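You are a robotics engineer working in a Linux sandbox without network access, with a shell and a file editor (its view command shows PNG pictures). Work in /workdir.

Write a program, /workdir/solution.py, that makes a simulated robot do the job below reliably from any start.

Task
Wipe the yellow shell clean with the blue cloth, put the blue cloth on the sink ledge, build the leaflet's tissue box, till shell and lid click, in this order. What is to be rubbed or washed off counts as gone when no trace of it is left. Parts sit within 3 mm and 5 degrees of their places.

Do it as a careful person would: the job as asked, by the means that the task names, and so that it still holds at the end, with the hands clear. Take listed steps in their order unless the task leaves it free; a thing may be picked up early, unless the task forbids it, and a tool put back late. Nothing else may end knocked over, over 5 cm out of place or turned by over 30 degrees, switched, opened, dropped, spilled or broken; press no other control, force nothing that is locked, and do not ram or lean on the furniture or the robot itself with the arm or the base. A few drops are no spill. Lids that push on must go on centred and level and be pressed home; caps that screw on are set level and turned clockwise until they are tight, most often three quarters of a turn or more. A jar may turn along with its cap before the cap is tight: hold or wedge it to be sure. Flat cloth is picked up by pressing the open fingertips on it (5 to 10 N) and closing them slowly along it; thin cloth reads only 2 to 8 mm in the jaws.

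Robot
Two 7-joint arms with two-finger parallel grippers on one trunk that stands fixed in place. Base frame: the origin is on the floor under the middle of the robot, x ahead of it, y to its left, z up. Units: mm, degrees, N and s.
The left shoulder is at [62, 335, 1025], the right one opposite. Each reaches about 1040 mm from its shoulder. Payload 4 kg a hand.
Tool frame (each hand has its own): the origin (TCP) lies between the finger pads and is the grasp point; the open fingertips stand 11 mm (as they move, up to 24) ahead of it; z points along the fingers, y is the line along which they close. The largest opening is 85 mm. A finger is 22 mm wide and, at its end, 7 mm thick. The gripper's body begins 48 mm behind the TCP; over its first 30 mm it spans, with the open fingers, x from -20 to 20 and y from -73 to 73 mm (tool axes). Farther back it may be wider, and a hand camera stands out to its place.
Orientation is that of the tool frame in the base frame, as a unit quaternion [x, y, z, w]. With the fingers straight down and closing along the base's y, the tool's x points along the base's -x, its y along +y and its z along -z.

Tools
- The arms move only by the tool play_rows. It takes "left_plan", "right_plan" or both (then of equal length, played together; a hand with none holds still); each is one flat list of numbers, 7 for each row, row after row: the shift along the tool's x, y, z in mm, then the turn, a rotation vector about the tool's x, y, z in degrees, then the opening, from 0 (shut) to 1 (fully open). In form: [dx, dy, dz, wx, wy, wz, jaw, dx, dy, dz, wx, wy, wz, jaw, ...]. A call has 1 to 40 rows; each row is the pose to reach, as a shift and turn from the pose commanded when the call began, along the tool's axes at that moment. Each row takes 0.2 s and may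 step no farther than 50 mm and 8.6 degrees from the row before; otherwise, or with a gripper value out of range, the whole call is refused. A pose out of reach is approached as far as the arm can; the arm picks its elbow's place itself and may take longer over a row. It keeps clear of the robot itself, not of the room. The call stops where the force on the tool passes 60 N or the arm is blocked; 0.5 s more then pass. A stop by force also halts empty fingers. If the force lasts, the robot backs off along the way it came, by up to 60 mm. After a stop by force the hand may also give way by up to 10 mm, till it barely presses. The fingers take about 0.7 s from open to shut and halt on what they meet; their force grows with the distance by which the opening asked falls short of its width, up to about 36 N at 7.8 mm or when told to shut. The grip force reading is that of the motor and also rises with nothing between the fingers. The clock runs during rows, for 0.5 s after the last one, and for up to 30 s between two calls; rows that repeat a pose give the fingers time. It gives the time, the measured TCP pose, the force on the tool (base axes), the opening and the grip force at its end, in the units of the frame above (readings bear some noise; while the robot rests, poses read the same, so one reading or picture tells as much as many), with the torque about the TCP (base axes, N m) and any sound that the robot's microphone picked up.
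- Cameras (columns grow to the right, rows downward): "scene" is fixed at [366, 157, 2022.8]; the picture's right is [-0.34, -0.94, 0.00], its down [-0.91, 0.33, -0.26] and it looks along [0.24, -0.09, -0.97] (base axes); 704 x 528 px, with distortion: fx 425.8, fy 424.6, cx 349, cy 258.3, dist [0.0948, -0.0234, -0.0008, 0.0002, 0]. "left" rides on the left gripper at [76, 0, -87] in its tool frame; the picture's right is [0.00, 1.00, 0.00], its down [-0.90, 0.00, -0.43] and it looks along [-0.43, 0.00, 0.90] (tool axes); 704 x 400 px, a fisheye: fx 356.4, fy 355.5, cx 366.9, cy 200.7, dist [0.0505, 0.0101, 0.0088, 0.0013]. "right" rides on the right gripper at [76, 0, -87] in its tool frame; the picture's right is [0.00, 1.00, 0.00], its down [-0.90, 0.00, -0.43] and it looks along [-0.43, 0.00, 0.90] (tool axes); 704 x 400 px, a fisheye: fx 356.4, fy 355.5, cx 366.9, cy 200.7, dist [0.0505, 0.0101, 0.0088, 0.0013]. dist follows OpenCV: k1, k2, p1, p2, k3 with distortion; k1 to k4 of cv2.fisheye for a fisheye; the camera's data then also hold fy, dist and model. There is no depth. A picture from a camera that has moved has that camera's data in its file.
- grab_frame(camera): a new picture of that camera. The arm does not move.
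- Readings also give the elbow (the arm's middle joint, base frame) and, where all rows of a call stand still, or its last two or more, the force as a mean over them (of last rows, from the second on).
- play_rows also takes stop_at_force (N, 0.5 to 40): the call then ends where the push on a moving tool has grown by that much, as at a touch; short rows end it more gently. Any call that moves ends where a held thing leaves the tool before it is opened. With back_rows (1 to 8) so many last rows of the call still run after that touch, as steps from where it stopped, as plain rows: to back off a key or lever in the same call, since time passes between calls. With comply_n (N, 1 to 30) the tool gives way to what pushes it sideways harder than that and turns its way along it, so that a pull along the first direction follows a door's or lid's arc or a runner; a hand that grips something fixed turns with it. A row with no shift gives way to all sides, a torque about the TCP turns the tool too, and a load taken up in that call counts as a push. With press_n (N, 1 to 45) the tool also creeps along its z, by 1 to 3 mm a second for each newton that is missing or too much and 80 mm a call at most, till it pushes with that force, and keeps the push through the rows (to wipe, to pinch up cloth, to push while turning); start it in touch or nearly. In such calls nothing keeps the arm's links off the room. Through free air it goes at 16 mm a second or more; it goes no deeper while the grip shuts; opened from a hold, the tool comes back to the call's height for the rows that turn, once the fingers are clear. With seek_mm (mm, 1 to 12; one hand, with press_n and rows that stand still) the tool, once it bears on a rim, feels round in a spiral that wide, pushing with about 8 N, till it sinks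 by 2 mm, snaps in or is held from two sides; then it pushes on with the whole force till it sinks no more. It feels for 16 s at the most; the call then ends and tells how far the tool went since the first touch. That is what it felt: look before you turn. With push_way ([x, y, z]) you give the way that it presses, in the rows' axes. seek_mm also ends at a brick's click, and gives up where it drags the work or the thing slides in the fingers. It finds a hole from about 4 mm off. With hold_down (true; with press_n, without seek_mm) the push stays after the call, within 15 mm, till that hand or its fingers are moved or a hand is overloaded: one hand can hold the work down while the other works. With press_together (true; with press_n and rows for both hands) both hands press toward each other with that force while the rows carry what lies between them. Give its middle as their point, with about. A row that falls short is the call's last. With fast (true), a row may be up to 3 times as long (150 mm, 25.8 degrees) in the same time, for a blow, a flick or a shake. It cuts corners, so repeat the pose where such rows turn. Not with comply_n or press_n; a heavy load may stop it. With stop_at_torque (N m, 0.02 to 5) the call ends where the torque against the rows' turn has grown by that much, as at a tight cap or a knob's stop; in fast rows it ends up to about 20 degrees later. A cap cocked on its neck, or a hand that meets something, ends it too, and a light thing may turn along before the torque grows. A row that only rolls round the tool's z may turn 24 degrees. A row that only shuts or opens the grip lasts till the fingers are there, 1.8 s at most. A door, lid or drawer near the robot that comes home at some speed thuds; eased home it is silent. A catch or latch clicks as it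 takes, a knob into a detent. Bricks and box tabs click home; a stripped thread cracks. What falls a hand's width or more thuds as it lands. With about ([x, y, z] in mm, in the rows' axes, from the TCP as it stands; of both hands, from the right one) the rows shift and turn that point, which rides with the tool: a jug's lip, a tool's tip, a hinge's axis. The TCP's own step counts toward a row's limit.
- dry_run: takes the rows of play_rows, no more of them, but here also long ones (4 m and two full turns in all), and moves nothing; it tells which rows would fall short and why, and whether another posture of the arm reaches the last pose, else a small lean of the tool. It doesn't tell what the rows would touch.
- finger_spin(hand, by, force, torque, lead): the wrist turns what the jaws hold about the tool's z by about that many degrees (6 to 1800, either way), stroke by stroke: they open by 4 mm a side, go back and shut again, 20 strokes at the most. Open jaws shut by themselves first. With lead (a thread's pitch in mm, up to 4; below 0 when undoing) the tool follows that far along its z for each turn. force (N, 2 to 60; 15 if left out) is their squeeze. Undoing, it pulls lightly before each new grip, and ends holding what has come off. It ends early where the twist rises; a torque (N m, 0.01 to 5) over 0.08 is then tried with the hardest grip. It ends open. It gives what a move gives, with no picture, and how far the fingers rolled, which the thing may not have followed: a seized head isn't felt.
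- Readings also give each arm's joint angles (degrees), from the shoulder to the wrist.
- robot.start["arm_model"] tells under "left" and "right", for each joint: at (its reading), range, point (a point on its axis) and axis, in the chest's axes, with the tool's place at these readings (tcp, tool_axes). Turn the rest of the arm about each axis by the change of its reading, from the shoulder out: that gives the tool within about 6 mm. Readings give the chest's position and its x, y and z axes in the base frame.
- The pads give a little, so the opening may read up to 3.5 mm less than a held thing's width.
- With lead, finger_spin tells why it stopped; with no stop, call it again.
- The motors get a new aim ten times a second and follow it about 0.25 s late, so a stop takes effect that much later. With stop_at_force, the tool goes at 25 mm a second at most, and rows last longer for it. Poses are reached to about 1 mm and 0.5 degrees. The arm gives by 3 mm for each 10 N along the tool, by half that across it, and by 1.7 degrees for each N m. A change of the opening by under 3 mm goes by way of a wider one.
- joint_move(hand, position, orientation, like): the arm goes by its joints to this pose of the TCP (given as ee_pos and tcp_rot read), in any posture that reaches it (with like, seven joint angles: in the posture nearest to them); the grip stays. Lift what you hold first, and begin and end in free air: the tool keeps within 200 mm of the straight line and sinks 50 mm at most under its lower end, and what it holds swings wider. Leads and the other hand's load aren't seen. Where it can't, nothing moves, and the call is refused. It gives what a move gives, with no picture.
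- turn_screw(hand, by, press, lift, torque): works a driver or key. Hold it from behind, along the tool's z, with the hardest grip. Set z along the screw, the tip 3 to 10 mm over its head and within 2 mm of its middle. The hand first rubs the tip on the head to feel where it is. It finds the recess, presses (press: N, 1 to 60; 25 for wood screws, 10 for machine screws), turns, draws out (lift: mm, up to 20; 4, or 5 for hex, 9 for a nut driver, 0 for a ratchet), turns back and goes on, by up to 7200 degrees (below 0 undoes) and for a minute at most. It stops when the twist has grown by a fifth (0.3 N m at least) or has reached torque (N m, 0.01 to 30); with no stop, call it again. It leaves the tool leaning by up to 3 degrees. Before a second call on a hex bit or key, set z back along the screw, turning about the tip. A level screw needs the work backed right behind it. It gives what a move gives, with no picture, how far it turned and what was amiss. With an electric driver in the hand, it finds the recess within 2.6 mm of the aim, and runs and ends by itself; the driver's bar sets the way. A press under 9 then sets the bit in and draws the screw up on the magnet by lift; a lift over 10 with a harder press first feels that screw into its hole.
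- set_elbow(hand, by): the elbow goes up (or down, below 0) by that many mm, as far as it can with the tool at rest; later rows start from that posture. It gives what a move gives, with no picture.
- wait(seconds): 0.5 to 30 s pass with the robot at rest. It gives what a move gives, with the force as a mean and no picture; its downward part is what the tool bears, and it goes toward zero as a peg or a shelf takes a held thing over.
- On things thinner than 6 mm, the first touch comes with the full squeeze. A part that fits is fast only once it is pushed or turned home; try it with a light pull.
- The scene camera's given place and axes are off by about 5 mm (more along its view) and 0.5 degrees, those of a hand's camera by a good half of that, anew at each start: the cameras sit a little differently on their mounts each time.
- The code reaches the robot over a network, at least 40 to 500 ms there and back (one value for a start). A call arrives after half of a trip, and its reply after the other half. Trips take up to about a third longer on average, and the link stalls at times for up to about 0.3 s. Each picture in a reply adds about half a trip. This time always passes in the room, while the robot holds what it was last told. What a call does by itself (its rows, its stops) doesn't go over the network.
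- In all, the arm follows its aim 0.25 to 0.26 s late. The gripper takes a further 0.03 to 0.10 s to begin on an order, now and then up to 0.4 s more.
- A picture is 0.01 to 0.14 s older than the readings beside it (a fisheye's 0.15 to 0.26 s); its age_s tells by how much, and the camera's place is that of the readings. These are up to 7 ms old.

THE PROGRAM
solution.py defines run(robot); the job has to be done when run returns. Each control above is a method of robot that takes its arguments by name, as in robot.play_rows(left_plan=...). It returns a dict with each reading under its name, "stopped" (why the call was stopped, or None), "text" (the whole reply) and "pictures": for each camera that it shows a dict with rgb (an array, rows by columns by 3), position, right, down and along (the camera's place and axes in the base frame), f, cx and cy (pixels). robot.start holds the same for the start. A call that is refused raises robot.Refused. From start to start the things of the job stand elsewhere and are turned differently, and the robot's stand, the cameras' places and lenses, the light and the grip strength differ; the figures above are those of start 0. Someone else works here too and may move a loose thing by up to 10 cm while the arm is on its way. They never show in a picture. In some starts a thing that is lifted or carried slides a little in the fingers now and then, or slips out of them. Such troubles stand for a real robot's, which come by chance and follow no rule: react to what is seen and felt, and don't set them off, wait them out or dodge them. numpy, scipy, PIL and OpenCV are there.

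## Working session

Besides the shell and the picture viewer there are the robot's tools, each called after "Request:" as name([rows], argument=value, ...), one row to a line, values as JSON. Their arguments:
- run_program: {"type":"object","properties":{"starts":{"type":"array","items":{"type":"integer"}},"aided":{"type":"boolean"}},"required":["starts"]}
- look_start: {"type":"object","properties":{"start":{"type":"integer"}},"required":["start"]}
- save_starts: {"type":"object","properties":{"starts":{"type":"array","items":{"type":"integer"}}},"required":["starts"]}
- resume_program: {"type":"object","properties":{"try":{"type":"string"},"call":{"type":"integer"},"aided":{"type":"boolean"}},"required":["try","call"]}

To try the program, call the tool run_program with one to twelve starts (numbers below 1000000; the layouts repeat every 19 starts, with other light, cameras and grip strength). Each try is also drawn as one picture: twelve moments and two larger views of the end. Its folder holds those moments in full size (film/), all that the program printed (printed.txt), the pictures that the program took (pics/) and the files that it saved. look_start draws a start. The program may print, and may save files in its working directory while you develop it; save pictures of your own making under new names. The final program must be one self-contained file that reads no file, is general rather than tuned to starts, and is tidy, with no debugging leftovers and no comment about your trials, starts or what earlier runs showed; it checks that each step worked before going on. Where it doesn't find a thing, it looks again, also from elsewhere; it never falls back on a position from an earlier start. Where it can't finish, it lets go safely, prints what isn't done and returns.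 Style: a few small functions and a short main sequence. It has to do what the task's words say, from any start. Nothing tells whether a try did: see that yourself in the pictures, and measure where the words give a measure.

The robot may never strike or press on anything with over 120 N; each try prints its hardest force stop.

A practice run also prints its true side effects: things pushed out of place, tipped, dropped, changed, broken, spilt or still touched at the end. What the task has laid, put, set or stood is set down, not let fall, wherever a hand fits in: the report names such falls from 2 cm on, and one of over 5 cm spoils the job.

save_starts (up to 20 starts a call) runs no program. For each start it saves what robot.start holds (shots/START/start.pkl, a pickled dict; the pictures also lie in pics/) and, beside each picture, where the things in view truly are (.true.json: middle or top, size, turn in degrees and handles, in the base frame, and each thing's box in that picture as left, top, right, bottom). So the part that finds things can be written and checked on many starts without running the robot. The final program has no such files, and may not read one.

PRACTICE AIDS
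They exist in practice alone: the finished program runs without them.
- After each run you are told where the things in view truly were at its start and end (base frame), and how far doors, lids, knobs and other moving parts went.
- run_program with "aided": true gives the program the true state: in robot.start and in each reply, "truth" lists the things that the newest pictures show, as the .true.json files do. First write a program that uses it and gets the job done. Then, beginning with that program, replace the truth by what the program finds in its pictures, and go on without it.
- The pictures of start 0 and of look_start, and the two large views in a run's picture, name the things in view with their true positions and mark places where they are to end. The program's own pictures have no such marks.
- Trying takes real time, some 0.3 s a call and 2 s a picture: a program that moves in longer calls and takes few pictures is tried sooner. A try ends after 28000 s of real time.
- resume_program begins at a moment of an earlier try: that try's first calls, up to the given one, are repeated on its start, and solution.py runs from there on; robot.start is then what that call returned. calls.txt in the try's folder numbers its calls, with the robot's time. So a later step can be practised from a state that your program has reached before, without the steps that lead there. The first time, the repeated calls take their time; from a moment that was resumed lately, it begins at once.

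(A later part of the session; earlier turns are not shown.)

```bash
cd /workdir; wc -l src/*.py dev/*.py; cat src/a_parts.py
```

```text
   182 src/a_parts.py
   229 src/b_vision.py
   153 src/c_arm.py
   484 src/d_job.py
    36 dev/cam.py
    30 dev/col.py
    20 dev/crops.py
    23 dev/data.py
    29 dev/e1.py
    40 dev/e10.py
    13 dev/e11.py
    47 dev/e2.py
    22 dev/e3.py
    21 dev/e4.py
    30 dev/e5.py
    45 dev/e6.py
    26 dev/e7.py
    38 dev/e8.py
    36 dev/e9.py
    58 dev/fit0.py
    40 dev/fit1.py
    26 dev/fit2.py
    31 dev/kin.py
    27 dev/lib.py
    60 dev/lib0.py
    16 dev/lib1.py
    65 dev/m0.py
    90 dev/m1.py
    20 dev/mont.py
    19 dev/ov.py
    21 dev/plan_test.py
    14 dev/pm.py
    11 dev/slips.py
     8 dev/t1.py
    28 dev/t2.py
     6 dev/t3.py
    30 dev/t4.py
    16 dev/t5.py
    12 dev/t6.py
    46 dev/t7.py
    17 dev/t8.py
    21 dev/u1.py
    10 dev/u2.py
   168 dev/vis.py
  2364 total
"""Wipe the shell, lay the cloth on the sink ledge and build the slim tissue box.

Poses are 4 x 4 matrices in the base frame, in mm and degrees. A part's origin is the middle
of its underside and its x runs along it; on base and shell, +x is the pot's end.
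"""
import cv2
import numpy as np
from numpy.linalg import inv, norm
from scipy.spatial.transform import Rotation

COUNTER = 850.0
DOWN = np.diag([1.0, -1.0, -1.0, 1.0])


class Setback(Exception):
    """A step did not work; a fresh look and another try may mend it."""


class GiveUp(Exception):
    """A step failed in all of its tries."""


# ---------------------------------------------------------------- geometry

def shift(x=0.0, y=0.0, z=0.0):
    pose = np.eye(4)
    pose[:3, 3] = x, y, z
    return pose


def turn(x=0.0, y=0.0, z=0.0):
    pose = np.eye(4)
    pose[:3, :3] = cv2.Rodrigues(np.radians([x, y, z]))[0]
    return pose


def nudge(numbers):
    return shift(*numbers[:3]) @ turn(*numbers[3:])


def rotvec(pose):
    return Rotation.from_matrix(pose[:3, :3]).as_rotvec(degrees=True)


def yaw_of(pose):
    return np.degrees(np.arctan2(pose[1, 0] - pose[0, 1], pose[0, 0] + pose[1, 1]))


def tilt_of(pose):
    return np.degrees(np.arccos(min(pose[2, 2], 1)))


def levelled(pose):
    return shift(*pose[:3, 3]) @ turn(z=yaw_of(pose))


def distance(a, b):
    return norm(a[:3, 3] - b[:3, 3])


def apply(poses, points):
    return points @ np.swapaxes(poses[..., :3, :3], -1, -2) + poses[..., None, :3, 3]


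def grid(*axes):
    return np.stack(np.meshgrid(*axes, indexing='ij'), -1).astype(float)


def level_poses(rows):
    """One pose for each row of x, y, z and yaw."""
    poses = np.tile(np.eye(4), (len(rows), 1, 1))
    poses[:, :3, 3] = rows[:, :3]
    poses[:, :3, :3] = Rotation.from_euler('z', rows[:, 3:], degrees=True).as_matrix()
    return poses


def fingertip(opening):
    """How far the fingertips stand ahead of the TCP."""
    return np.interp(opening, [17, 35, 51, 68, 85], [24.3, 23.1, 20.6, 16.8, 11])


# ---------------------------------------------------------------- the parts

# The normals of the two faces that meet at an edge, each as (upward, outward). An edge shows
# where just one of them faces the camera, so that RIM and HOLE always do.
TOP, FOOT, INNER_FOOT = ((1, 0), (0, 1)), ((-1, 0), (0, 1)), ((-1, 0), (0, -1))
RIM, HOLE = ((1, 0), (-1, 0.05)), ((1, 0), (-1, -0.05))


def edge(corners, z, kind=RIM):
    """Points on a level line that runs anticlockwise: place, direction and both normals."""
    corners = np.c_[corners, np.full(len(corners), float(z))]
    along = np.r_[0, np.cumsum(norm(np.diff(corners, axis=0), axis=1))]
    count = max(int(along[-1] / 4), 1)
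    steps = (np.arange(count) + 0.5) * along[-1] / count
    before, place, after = (np.stack([np.interp(steps + d, along, c) for c in corners.T], 1)
                            for d in (-0.3, 0, 0.3))
    direction = (after - before) / norm(after - before, axis=1, keepdims=True)
    normals = [out * np.cross(direction, [0, 0, 1]) + [0, 0, up] for up, out in kind]
    return np.stack([place, direction, *normals], 1)


def oblong(length, width, radius=0.1):
    angle = np.radians(np.arange(0, 360, 90)[:, None] + np.linspace(0, 90, 9))
    x = np.c_[[1, -1, -1, 1]] * (length / 2 - radius) + radius * np.cos(angle)
    y = np.c_[[1, 1, -1, -1]] * (width / 2 - radius) + radius * np.sin(angle)
    return np.c_[x.ravel(), y.ravel()][np.r_[:36, 0]]


def oval(length, width, x=0):
    angle = np.radians(np.arange(0, 361, 6))
    return np.c_[x + length / 2 * np.cos(angle), width / 2 * np.sin(angle)]


def upright(edges):
    """Stands level edges up in the plane of x and z."""
    return edges[..., [0, 2, 1]]


def barrel(radius, heights):
    """The sides of an upright cylinder."""
    spoke = lambda angle: turn(z=angle)[:3, 0]
    return np.array([[radius * spoke(a) + [0, 0, z], [0, 0, 1], spoke(a - 9), spoke(a + 9)]
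                     for a in range(0, 360, 18) for z in heights])


class Part:
    """What a part looks like, how it is held and where it belongs in the box.

    colour: its chroma at the points of patch.  sign: edges that only its +x end has.
    hold: the TCP on it.  width: what the jaws then read.  jaws: their opening to take and to
    leave it.  spins: turns that leave it the same.  mouth: how far above its seat it can catch.
    """

    def __init__(self, name, size, colour, patch, edges, hold, width, jaws, seat,
                 mouth=0, spins=(0, 180), sign=None, clicks=False):
        self.name, self.size, self.colour = name, np.array(size, float), np.array(colour)
        self.patch, self.edges = patch[::max(len(patch) // 12, 1), 0], np.concatenate(edges)
        self.holds = [shift(0, side * hold[0], hold[1]) @ turn(z=flip) @ DOWN
                      for side in ((1, -1) if hold[0] else (1,)) for flip in (0, 180)]
        self.width, self.jaws, self.seat, self.mouth = width, jaws, seat, mouth
        self.spins, self.sign, self.clicks = spins, sign, clicks
        self.body = grid(*(np.linspace(-s / 2, s / 2, int(s / 20) + 2) for s in size[:2]),
                         [0, size[2]]).reshape(-1, 3)


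DIVIDER_OUTLINE = [(32.4, 14), (32.4, 50.5), (20, 50.5), (19.7, 67), (17, 70),
                   (-17, 70), (-19.7, 67), (-20, 50.5), (-32.4, 50.5), (-32.4, 14)]
BASE = Part('green base', (209, 81, 18), (-0.62, -0.33), edge(oblong(185, 55), 12),
            [edge(oblong(208.6, 80.7, 12.7), 17.9, TOP)],
            hold=(38.7, 32), width=3.5, jaws=(26, 16), seat=shift(), spins=(0,),
            sign=np.concatenate([edge(oval(38.6, 38.6, 75.5), 10.3),
                                 edge([(47.5, -20), (47.5, 20)], 10.3)]))
PACK = Part('tissue pack', (136, 57, 52), (-0.19, 0.03), edge(oblong(115, 40), 52),
            [edge(oblong(134.1, 55, 5.2), 49.4), edge(oval(86.9, 22.8), 52.1, HOLE)],
            hold=(0, 38), width=57, jaws=(85, 68), seat=shift(-23.3, 0, 6), mouth=5)
FRAME = Part('steel frame', (132, 56, 17), (0.03, -0.04), edge(oblong(122, 42), 3),
             [edge(oblong(131.7, 55.1), 2.5)]
             + [edge(side * np.array([(45, 14.2), (-45, 14.2)]), 2.6, HOLE) for side in (-1, 1)],
             hold=(0, 17), width=56, jaws=(70, 66), seat=shift(-23.3, 0, 58))
SHELL = Part('yellow shell', (200, 72, 78), (0.13, -0.38), edge(oblong(197, 69, 6), 78),
             [edge(oblong(199.9, 71.7, 8.1), 77.5), edge(oblong(194.2, 65.9, 5.2), 78, HOLE),
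              edge(oblong(199.4, 71.4, 8), 0, FOOT), edge(oblong(194, 66, 5), 0, INNER_FOOT)],
             hold=(0, 55), width=72, jaws=(85, 85), seat=shift(0, 0, 6), mouth=12, spins=(0,),
             sign=np.concatenate([upright(edge([(x, 12), (x, 68)], y))
                                  for x in (47.3, 56.4) for y in (-28, 28)]), clicks=True)
DIVIDER = Part('green divider', (65, 3, 70), (-0.33, -0.33), upright(edge(oblong(30, 24) + (0, 48), 0)),
               [upright(edge(DIVIDER_OUTLINE, 1.4, TOP)), upright(edge(DIVIDER_OUTLINE, -1.4, FOOT))],
               hold=(0, 72), width=3, jaws=(20, 9), seat=shift(51.8, 0, 6) @ turn(z=90), mouth=78)
POT = Part('toothpick pot', (34, 34, 94), (0.65, -0.15), edge(oval(24, 24), 94),
           [edge(oval(33.5, 33.5), 90.5, TOP), edge(oval(34.2, 34.2), 72.6, FOOT),
            edge(oval(33.3, 33.3), 1, FOOT), barrel(16.8, range(10, 90, 10))],
           hold=(0, 85), width=34, jaws=(60, 43), seat=shift(75.5, 0, 6), mouth=5,
           spins=range(0, 360, 30))
LID = Part('quilted lid', (150, 72, 14), (0.05, -0.115), edge(oblong(120, 48), 14),
           [edge(oblong(149.7, 72.1, 7.7), 13.4, TOP), edge(oblong(149.8, 71.6, 7.7), 5.8, FOOT),
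            edge(oblong(86, 23.3, 11.6), 13.4, HOLE)],
           hold=(0, 22), width=72, jaws=(85, 85), seat=shift(-25, 0, 78), mouth=6, clicks=True)
PARTS = (BASE, PACK, FRAME, SHELL, DIVIDER, POT, LID)
CLOTH_COLOUR = np.array([-0.26, 0.5])
```

```bash
cd /workdir; cat src/b_vision.py
```

```text
# ---------------------------------------------------------------- seeing

def chroma(rgb):
    log = np.log(rgb.astype(np.float32) + 25)
    return log[..., ::2] - log[..., 1:2]


def likeness(colour, wanted):
    return np.exp(-((colour - wanted) ** 2).sum(-1) / (0.04 + 0.45 * norm(wanted)) ** 2)


class Camera:
    """A hand's camera: its pose on the tool and the chroma that it gives to the grey counter."""

    def __init__(self, picture, tool):
        pose = shift(*picture['position'])
        u, _, v = np.linalg.svd(np.array([picture[k] for k in ('right', 'down', 'along')]).T)
        pose[:3, :3] = u @ v
        self.mount, self.white = inv(tool) @ pose, np.zeros(2, np.float32)


class View:
    """A picture from a hand's fisheye camera. Pixels are complex: column + 1j * row."""

    def __init__(self, picture, camera, tool, opening):
        self.camera, self.tool = camera, tool
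        self.rgb = cv2.GaussianBlur(picture['rgb'].astype(np.float32), (0, 0), 0.7)
        self.focus = picture['f'], 1j * picture['fy'], picture['cx'] + 1j * picture['cy']
        self.lens = np.r_[picture['dist'][::-1], 1].tolist()
        self.clear = np.zeros(self.rgb.shape[:2], np.uint8)
        self.clear[3:-3, 3:-3] = 1
        inner, tip = opening / 2 - 1, fingertip(opening) + 1
        finger = (inner, tip), (inner + 10, tip), (inner, -45), (opening / 4 + 55, -45)
        for side in (-1, 1):
            self.hide(apply(tool, np.array([(x, side * y, z) for x in (-12, 12) for y, z in finger])))

    def hide(self, points):
        """Leaves out of account what lies behind a body with these corners."""
        pixels = self.project(points)
        cv2.fillConvexPoly(self.clear, cv2.convexHull(np.int32(np.c_[pixels.real, pixels.imag])), 0)

    def project(self, points):
        seen = apply(inv(self.tool @ self.camera.mount), points).astype(np.float32)
        x, y, z = np.moveaxis(seen, -1, 0)
        radius = np.hypot(x, y) + 1e-6
        angle = np.minimum(np.arctan2(radius, z), 1.5)
        scale = angle / radius * np.polyval(self.lens, angle ** 2)
        return scale * x * self.focus[0] + scale * y * self.focus[1] + self.focus[2]

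    def colours(self, pixels):
        return cv2.remap(self.rgb, np.float32(pixels.real), np.float32(pixels.imag),
                         cv2.INTER_CUBIC, borderMode=cv2.BORDER_REPLICATE).clip(0)

    def tinted(self, rgb, colour):
        return likeness(chroma(rgb) - self.camera.white, colour)

    def trace(self, edges, poses):
        """Where edges fall in the picture, their normals there, and which of them show."""
        pixels = self.project(apply(poses, edges[:, 0]))
        way = self.project(apply(poses, edges[:, 0] + edges[:, 1])) - pixels
        sight = apply(inv(poses), (self.tool @ self.camera.mount)[None, :3, 3]) - edges[:, 0]
        outline = (sight * edges[:, 2]).sum(-1) * (sight * edges[:, 3]).sum(-1) < 0
        return pixels, 1j * way / (abs(way) + 1e-9), outline & (lookup(self.clear, pixels) > 0)

    def grain(self, blur):
        """The direction of the picture's edges about each pixel, as a doubled angle."""
        tones = np.dstack([chroma(self.rgb), 0.6 * np.log(self.rgb.mean(2) + 30)])
        slope = (cv2.Sobel(tones, -1, 1, 0) + 1j * cv2.Sobel(tones, -1, 0, 1)) / 8
        square = (slope ** 2).sum(-1)
        square /= abs(square) + 0.02 ** 2
        soft = cv2.GaussianBlur(np.dstack([square.real, square.imag, abs(square)]), (0, 0), blur)
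        return (soft[..., 0] + 1j * soft[..., 1]) / (soft[..., 2] + 0.5 / blur)

    def match(self, part, pose, reach):
        """The picture's edge next to each edge point of the part, with a weight for each."""
        pixels, normal, shown = self.trace(part.edges, pose)
        outside = self.project(apply(pose, part.edges[:, [0, 2, 3]].sum(1))) - pixels
        normal *= np.where((outside * normal.conj()).real < 0, -1, 1)
        steps = np.arange(-2 * reach - 2, 2 * reach + 2.1, 0.25)
        profile = sum(self.colours(pixels[:, None] + normal[:, None] * (steps + aside))
                      for aside in (-1j, 0, 1j)) / 3
        change = profile[:, 11:-5] - profile[:, 5:-11]
        slope = norm(change - 0.6 * change.mean(2, keepdims=True), axis=2) / self.rgb.mean()
        tint, steps = self.tinted(profile, part.colour), steps[8:-8]
        peak = (slope > np.roll(slope, 1, 1)) & (slope >= np.roll(slope, -1, 1))
        peak[:, [0, -1]] = False
        merit = (peak * slope / (slope + 0.08) * (0.15 + (tint[:, :-16] - tint[:, 16:]).clip(0))
                 * np.exp(-0.5 * (steps / reach) ** 2))
        best = np.clip(merit.argmax(1), 1, len(steps) - 2)
        before, top, after = (slope[np.arange(len(best)), best + i] for i in (-1, 0, 1))
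        fine = np.clip((after - before) / np.maximum(2 * top - before - after, 1e-9), -1, 1) / 8
        weight = shown * merit.any(1) * np.clip(top / 0.03 - 0.5, 0, 1)
        return pixels + normal * (steps[best] + fine), normal, weight


def lookup(image, pixels):
    rows = np.clip(pixels.imag + 0.5, 0, image.shape[0] - 1).astype(int)
    return image[rows, np.clip(pixels.real + 0.5, 0, image.shape[1] - 1).astype(int)]


# How far a fit may shift and turn a part along and about its own axes, then the camera.
SLIDING = (30, 30, 0, 0, 0, 20)
LEVEL = (30, 30, 5, 0, 0, 20)
LOOSE = (30, 30, 8, 6, 6, 20)
HELD = (1.5, 0.3, 5, 0, 1.5, 0.3)
MOUNT = (5, 5, 10, 1, 1, 1)


def fit(part, views, guess, freedom, reaches=(6, 4, 2.5, 1.5, 1)):
    """Lays the part's edges on those of the pictures; twelve freedoms also calibrate the camera."""
    camera, mount = views[0].camera, views[0].camera.mount
    free = np.flatnonzero(freedom)
    stiffness = np.array(freedom, float)[free] ** -2
    numbers = np.zeros(12)

    def errors(numbers, found):
        camera.mount = mount @ nudge(numbers[6:])
        points = apply(guess @ nudge(numbers[:6]), part.edges[:, 0])
        return np.concatenate([((view.project(points) - pixels) * normal.conj()).real * weight
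                               for view, (pixels, normal, weight) in zip(views, found)])

    for reach in reaches:
        found = [view.match(part, guess @ nudge(numbers[:6]), reach) for view in views]
        error = errors(numbers, found)
        slopes = np.stack([(errors(numbers + d, found) - error) / 0.05
                           for d in 0.05 * np.eye(12)[free]], 1)
        for _ in range(3):
            trust = slopes.T / (1 + (2.5 * error / reach) ** 2)
            numbers[free] -= np.linalg.solve(trust @ slopes + np.diag(stiffness),
                                             trust @ error + stiffness * numbers[free])
            error = errors(numbers, found)
    return guess @ nudge(numbers[:6])


def agreement(part, views, pose):
    """The share of the part's edges that the pictures bear out."""
    borne_out, shown = 0, 8
    for view in views:
        pixels, _, visible = view.trace(part.edges, pose)
        found, _, weight = view.match(part, pose, 1.5)
        borne_out += weight[abs(found - pixels) < 1.2].sum()
        shown += visible.sum()
    return borne_out / shown


def best_fit(part, views, guesses, freedom):
    fits = [fit(part, views, guess, freedom) for guess in guesses]
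    return max(fits, key=lambda pose: agreement(part, views, pose))


def along_grain(edges, views, poses, blur):
    """How well edges follow the pictures' grain, for each of many poses."""
    total, count = np.zeros((2, len(poses)))
    for view in views:
        grain = view.grain(blur)
        for chunk in np.array_split(np.arange(len(poses)), len(poses) // 2000 + 1):
            pixels, normal, shown = view.trace(edges, poses[chunk])
            total[chunk] += (shown * (lookup(grain, pixels) * normal.conj() ** 2).real).sum(1)
            count[chunk] += shown.sum(1)
    return total / (count + 8)


def in_colour(part, views, poses, blur):
    """How well the pictures show the part's colour, for each of many poses."""
    total, count = np.zeros((2, len(poses)))
    points = apply(poses, part.patch)
    for view in views:
        tint = cv2.dilate(view.tinted(view.rgb, part.colour), np.ones((blur + 1, blur + 1)))
        pixels = view.project(points)
        total += lookup(view.clear * tint, pixels).sum(1)
        count += lookup(view.clear, pixels).sum(1)
    return total / (count + 2)


def search(part, views, low, high, heights):
    """The likeliest pose of a part between two corners of the counter, from coarse to fine."""
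    yaws = [0] if part is POT else np.arange(0, 180, 9)
    rows = grid(*(np.arange(a, b, 10) for a, b in zip(low, high)), heights, yaws).reshape(-1, 4)
    edges, dice = part.edges[::1 if part is POT else len(part.edges) // 56 + 1], np.random.default_rng(0)
    for blur, keep, spread in ((5, 200, 4), (3, 60, 2), (2, 5, 0)):
        colour = in_colour(part, views, level_poses(rows), blur)
        rows, colour = (a[np.argsort(-colour)[:12000]] for a in (rows, colour))
        rating = along_grain(edges, views, level_poses(rows), blur) * np.sqrt(colour)
        rows = rows[np.argsort(-rating)[:keep]]
        if spread:
            rows = np.repeat(rows, 30, 0) + dice.normal(size=(30 * keep, 4)) * spread * [1, 1, 0, 0.8]
    return best_fit(part, views, level_poses(rows), LOOSE)


def oriented(part, views, pose):
    """The pose, turned so that the base's ring or the shell's grooves are at +x."""
    if part.sign is None:
        return pose
    both = np.array([pose, pose @ turn(z=180)])
    return both[along_grain(part.sign, views, both, 2).argmax()]


def cloth_in(view):
    """A level pose in the thick of the blue cloth, with y along it, or None."""
    points = grid(*(c + np.arange(-400, 400, 4) for c in view.tool[:2, 3]), [COUNTER + 8])[:, :, 0]
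    pixels = view.project(points)
    colour = chroma(view.colours(pixels)) - view.camera.white
    blue = (colour @ CLOTH_COLOUR > 0.6 * CLOTH_COLOUR @ CLOTH_COLOUR) & (colour[..., 1] > 0.25)
    depth = cv2.distanceTransform(np.uint8(blue) * lookup(view.clear, pixels), cv2.DIST_L2, 5)
    if depth.max() < 5:
        return None
    _, blobs = cv2.connectedComponents(np.uint8(depth > 2))
    blob = blobs == blobs.flat[depth.argmax()]
    across = np.linalg.eigh(np.cov(points[blob][:, :2].T))[1][:, 0]
    middle = np.average(points[blob], 0, depth[blob] ** 2)
    return shift(*middle) @ turn(z=np.degrees(np.arctan(across[1] / (across[0] + 1e-9))))


def darkness(view, face):
    """How much darker than round about each mm of the shell's -y wall looks, and those points."""
    points = grid(np.arange(-90, 91), [-36], np.arange(4, 75))[:, 0]
    pixels = view.project(apply(face, points))
    tone = np.log(view.colours(pixels).mean(2) + 10)
    dark = cv2.morphologyEx(tone, cv2.MORPH_BLACKHAT, np.ones((31, 17)))
    return dark * lookup(view.clear, pixels), points


def marks_in(views, face):
    """The points of the shell's -y wall that are dark from every side, unlike its reflections."""
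    maps, points = zip(*(darkness(view, face) for view in views))
    dark = cv2.morphologyEx(np.uint8(np.min(maps, 0) > 0.12), cv2.MORPH_OPEN, np.ones((5, 3)))
    return points[0][dark > 0]
```

```bash
cd /workdir; cat src/c_arm.py
```

```text
# ---------------------------------------------------------------- moving

WRIST, REACH = 309.5, 722.0      # from the TCP back to the wrist; from the shoulder to the wrist
CLEAR = COUNTER + 115            # nothing on the work area stands as high as this


class Arm:
    def __init__(self, robot, side):
        self.robot, self.side, self.reading = robot, side, robot.start
        self.sign = 1 if side == 'left' else -1
        self.shoulder = np.array([60.0, 330 * self.sign, 1025])
        self.rest = shift(380, 400 * self.sign, 1120) @ DOWN
        self.camera = Camera(robot.start['pictures'][side], self.pose)
        self.opening, self.holding, self.clicked = 85, False, False

    def read(self, name):
        return np.array(self.reading[f'{self.side}_{name}'], float)

    @property
    def pose(self):
        pose = shift(*self.read('ee_pos'))
        pose[:3, :3] = Rotation.from_quat(self.read('tcp_rot')).as_matrix()
        return pose

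    def wrist(self, pose):
        return pose[:3, 3] - WRIST * pose[:3, 2] - self.shoulder

    def excess(self, pose):
        """By how much a pose is out of reach."""
        return norm(self.wrist(pose)) - REACH

    def heading(self, pose):
        x, y, _ = self.wrist(pose)
        return np.degrees(np.arctan2(y, x))

    def twist(self, pose):
        """The roll of the wrist at a pose."""
        return (yaw_of(pose @ DOWN) - self.heading(pose) + 180) % 360 - 180

    def handier(self, pose):
        """The pose or its half turn, whichever twists the wrist less."""
        return min(pose, pose @ turn(z=180), key=lambda p: abs(self.twist(p)))

    def leaned(self, pose, pivot=None):
        """The pose, leaned outward about a point till it is in reach."""
        pivot = pose[:3, 3] if pivot is None else pivot[:3, 3]
        for _ in range(60):
            if self.excess(pose) <= 0:
                break
            axis = turn(z=self.heading(pose))[:3, 1]
            pose = shift(*pivot) @ turn(*-axis) @ shift(*-pivot) @ pose
        return pose

    def facing(self, point, gap, pitch=0):
        """The pose that sets the camera a gap from a point; at a pitch of 25 it looks down."""
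        return self.leaned(point @ DOWN @ turn(y=pitch) @ shift(0.43 * gap - 76, 0, 87 - 0.9 * gap), point)

    def take_reply(self, reply):
        self.reading = reply
        self.clicked |= any('snap' in line or 'click' in line
                            for line in reply['text'].splitlines() if line.startswith('heard'))
        if self.holding and (self.read('grip_width') < 1 or 'left the tool' in (reply['stopped'] or '')):
            self.holding = False
            raise Setback('it slipped out of the fingers')
        return reply['stopped']

    def play(self, rows, **options):
        plan = {f'{self.side}_plan': np.ravel(rows).astype(float).tolist()}
        return self.take_reply(self.robot.play_rows(**plan, **options))

    def follow(self, goals, step=30, still=0, **options):
        """Goes through poses in straight lines; tells what stopped it, if anything."""
        start = last = self.pose
        path = []
        for goal in goals:
            offset, angles = goal[:3, 3] - last[:3, 3], rotvec(inv(last) @ goal)
            shares = np.linspace(0, 1, int(max(norm(offset) / step, norm(angles) / 8)) + 2)[1:]
            path += [shift(*offset * s) @ last @ turn(*angles * s) for s in shares]
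            last = goal
        path += [last] * still
        for i in range(0, len(path), 40):
            steps = [inv(start) @ pose for pose in path[i:i + 40]]
            stop = self.play([[*s[:3, 3], *rotvec(s), self.opening / 85] for s in steps], **options)
            if stop:
                return stop
            start = start @ steps[-1]

    def feel(self, goal, force=4, step=4):
        """Goes slowly toward a pose; tells whether it touched something on the way."""
        return bool(self.follow([goal], step, stop_at_force=force))

    def rise(self, height, step=15):
        self.follow([self.leaned(shift(z=height) @ self.pose)], step)

    def travel(self, goal, height=CLEAR + 25):
        """Up to a height, across and down to a pose, rolling the wrist the way that it can go."""
        def numbers(pose):
            yaw = self.heading(pose) + self.twist(pose)
            return np.r_[pose[:3, 3], rotvec(pose @ DOWN @ turn(z=-yaw))[:2], yaw]

        start, end = numbers(self.pose), numbers(goal)
        corners = [start, *(np.r_[n[:2], max(n[2], height), n[3:]] for n in (start, end)), end]
        path = []
        for a, b in zip(corners, corners[1:]):
            count = int(np.ceil(max(norm((b - a)[:3]) / 29, norm((b - a)[3:]) / 7.5)))
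            path += [self.leaned(shift(*n[:3]) @ turn(*n[3:5]) @ turn(z=n[5]) @ DOWN)
                     for n in np.linspace(a, b, count + 1)[1:]]
        if self.follow(path) or distance(self.pose, goal) > 25:
            raise Setback('the arm did not get there')

    def settle(self, goal):
        """Takes out the last millimetre that the joints' friction leaves."""
        for _ in range(6):
            offset, angles = goal[:3, 3] - self.pose[:3, 3], rotvec(inv(self.pose) @ goal)
            if norm(offset[:2]) + 1.5 * abs(angles[2]) < 0.5 and abs(offset[2]) < 1.5 and norm(angles) < 0.6:
                return
            self.follow([shift(*0.7 * offset) @ self.pose @ turn(*0.7 * angles)], still=3)

    def unfold(self):
        """Takes the rest pose, in the posture from which the work area is reached."""
        like = [-self.sign * self.heading(self.rest), 25, 0, 75, 0, 80, -self.sign * self.twist(self.rest)]
        self.take_reply(self.robot.joint_move(
            hand=self.side, position=self.rest[:3, 3].tolist(), orientation=[1.0, 0.0, 0.0, 0.0], like=like))

    def park(self):
        if distance(self.pose, self.rest) > 30:
            self.travel(self.rest)

    def grip(self, opening):
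        """Opens or shuts the jaws; gives the width that they then read."""
        self.opening, self.holding = opening, False
        self.play([[0, 0, 0, 0, 0, 0, opening / 85]])
        return self.read('grip_width')

    def press(self, force):
        self.play([[0, 0, 0, 0, 0, 0, self.opening / 85]] * 5, press_n=force)

    def ease(self):
        """Takes the push off what the hand has pressed on."""
        for _ in range(4):
            push = self.read('wrist_force')[2]
            if push > 3:
                self.rise(0.35 * push)

    def look(self, pose=None):
        """A view from a pose, or from where the hand is."""
        if pose is not None:
            self.travel(pose)
        self.take_reply(self.robot.wait(seconds=0.8))
        picture = self.robot.grab_frame(camera=self.side)['pictures'][self.side]
        return View(picture, self.camera, self.pose, float(self.read('grip_width')))
```

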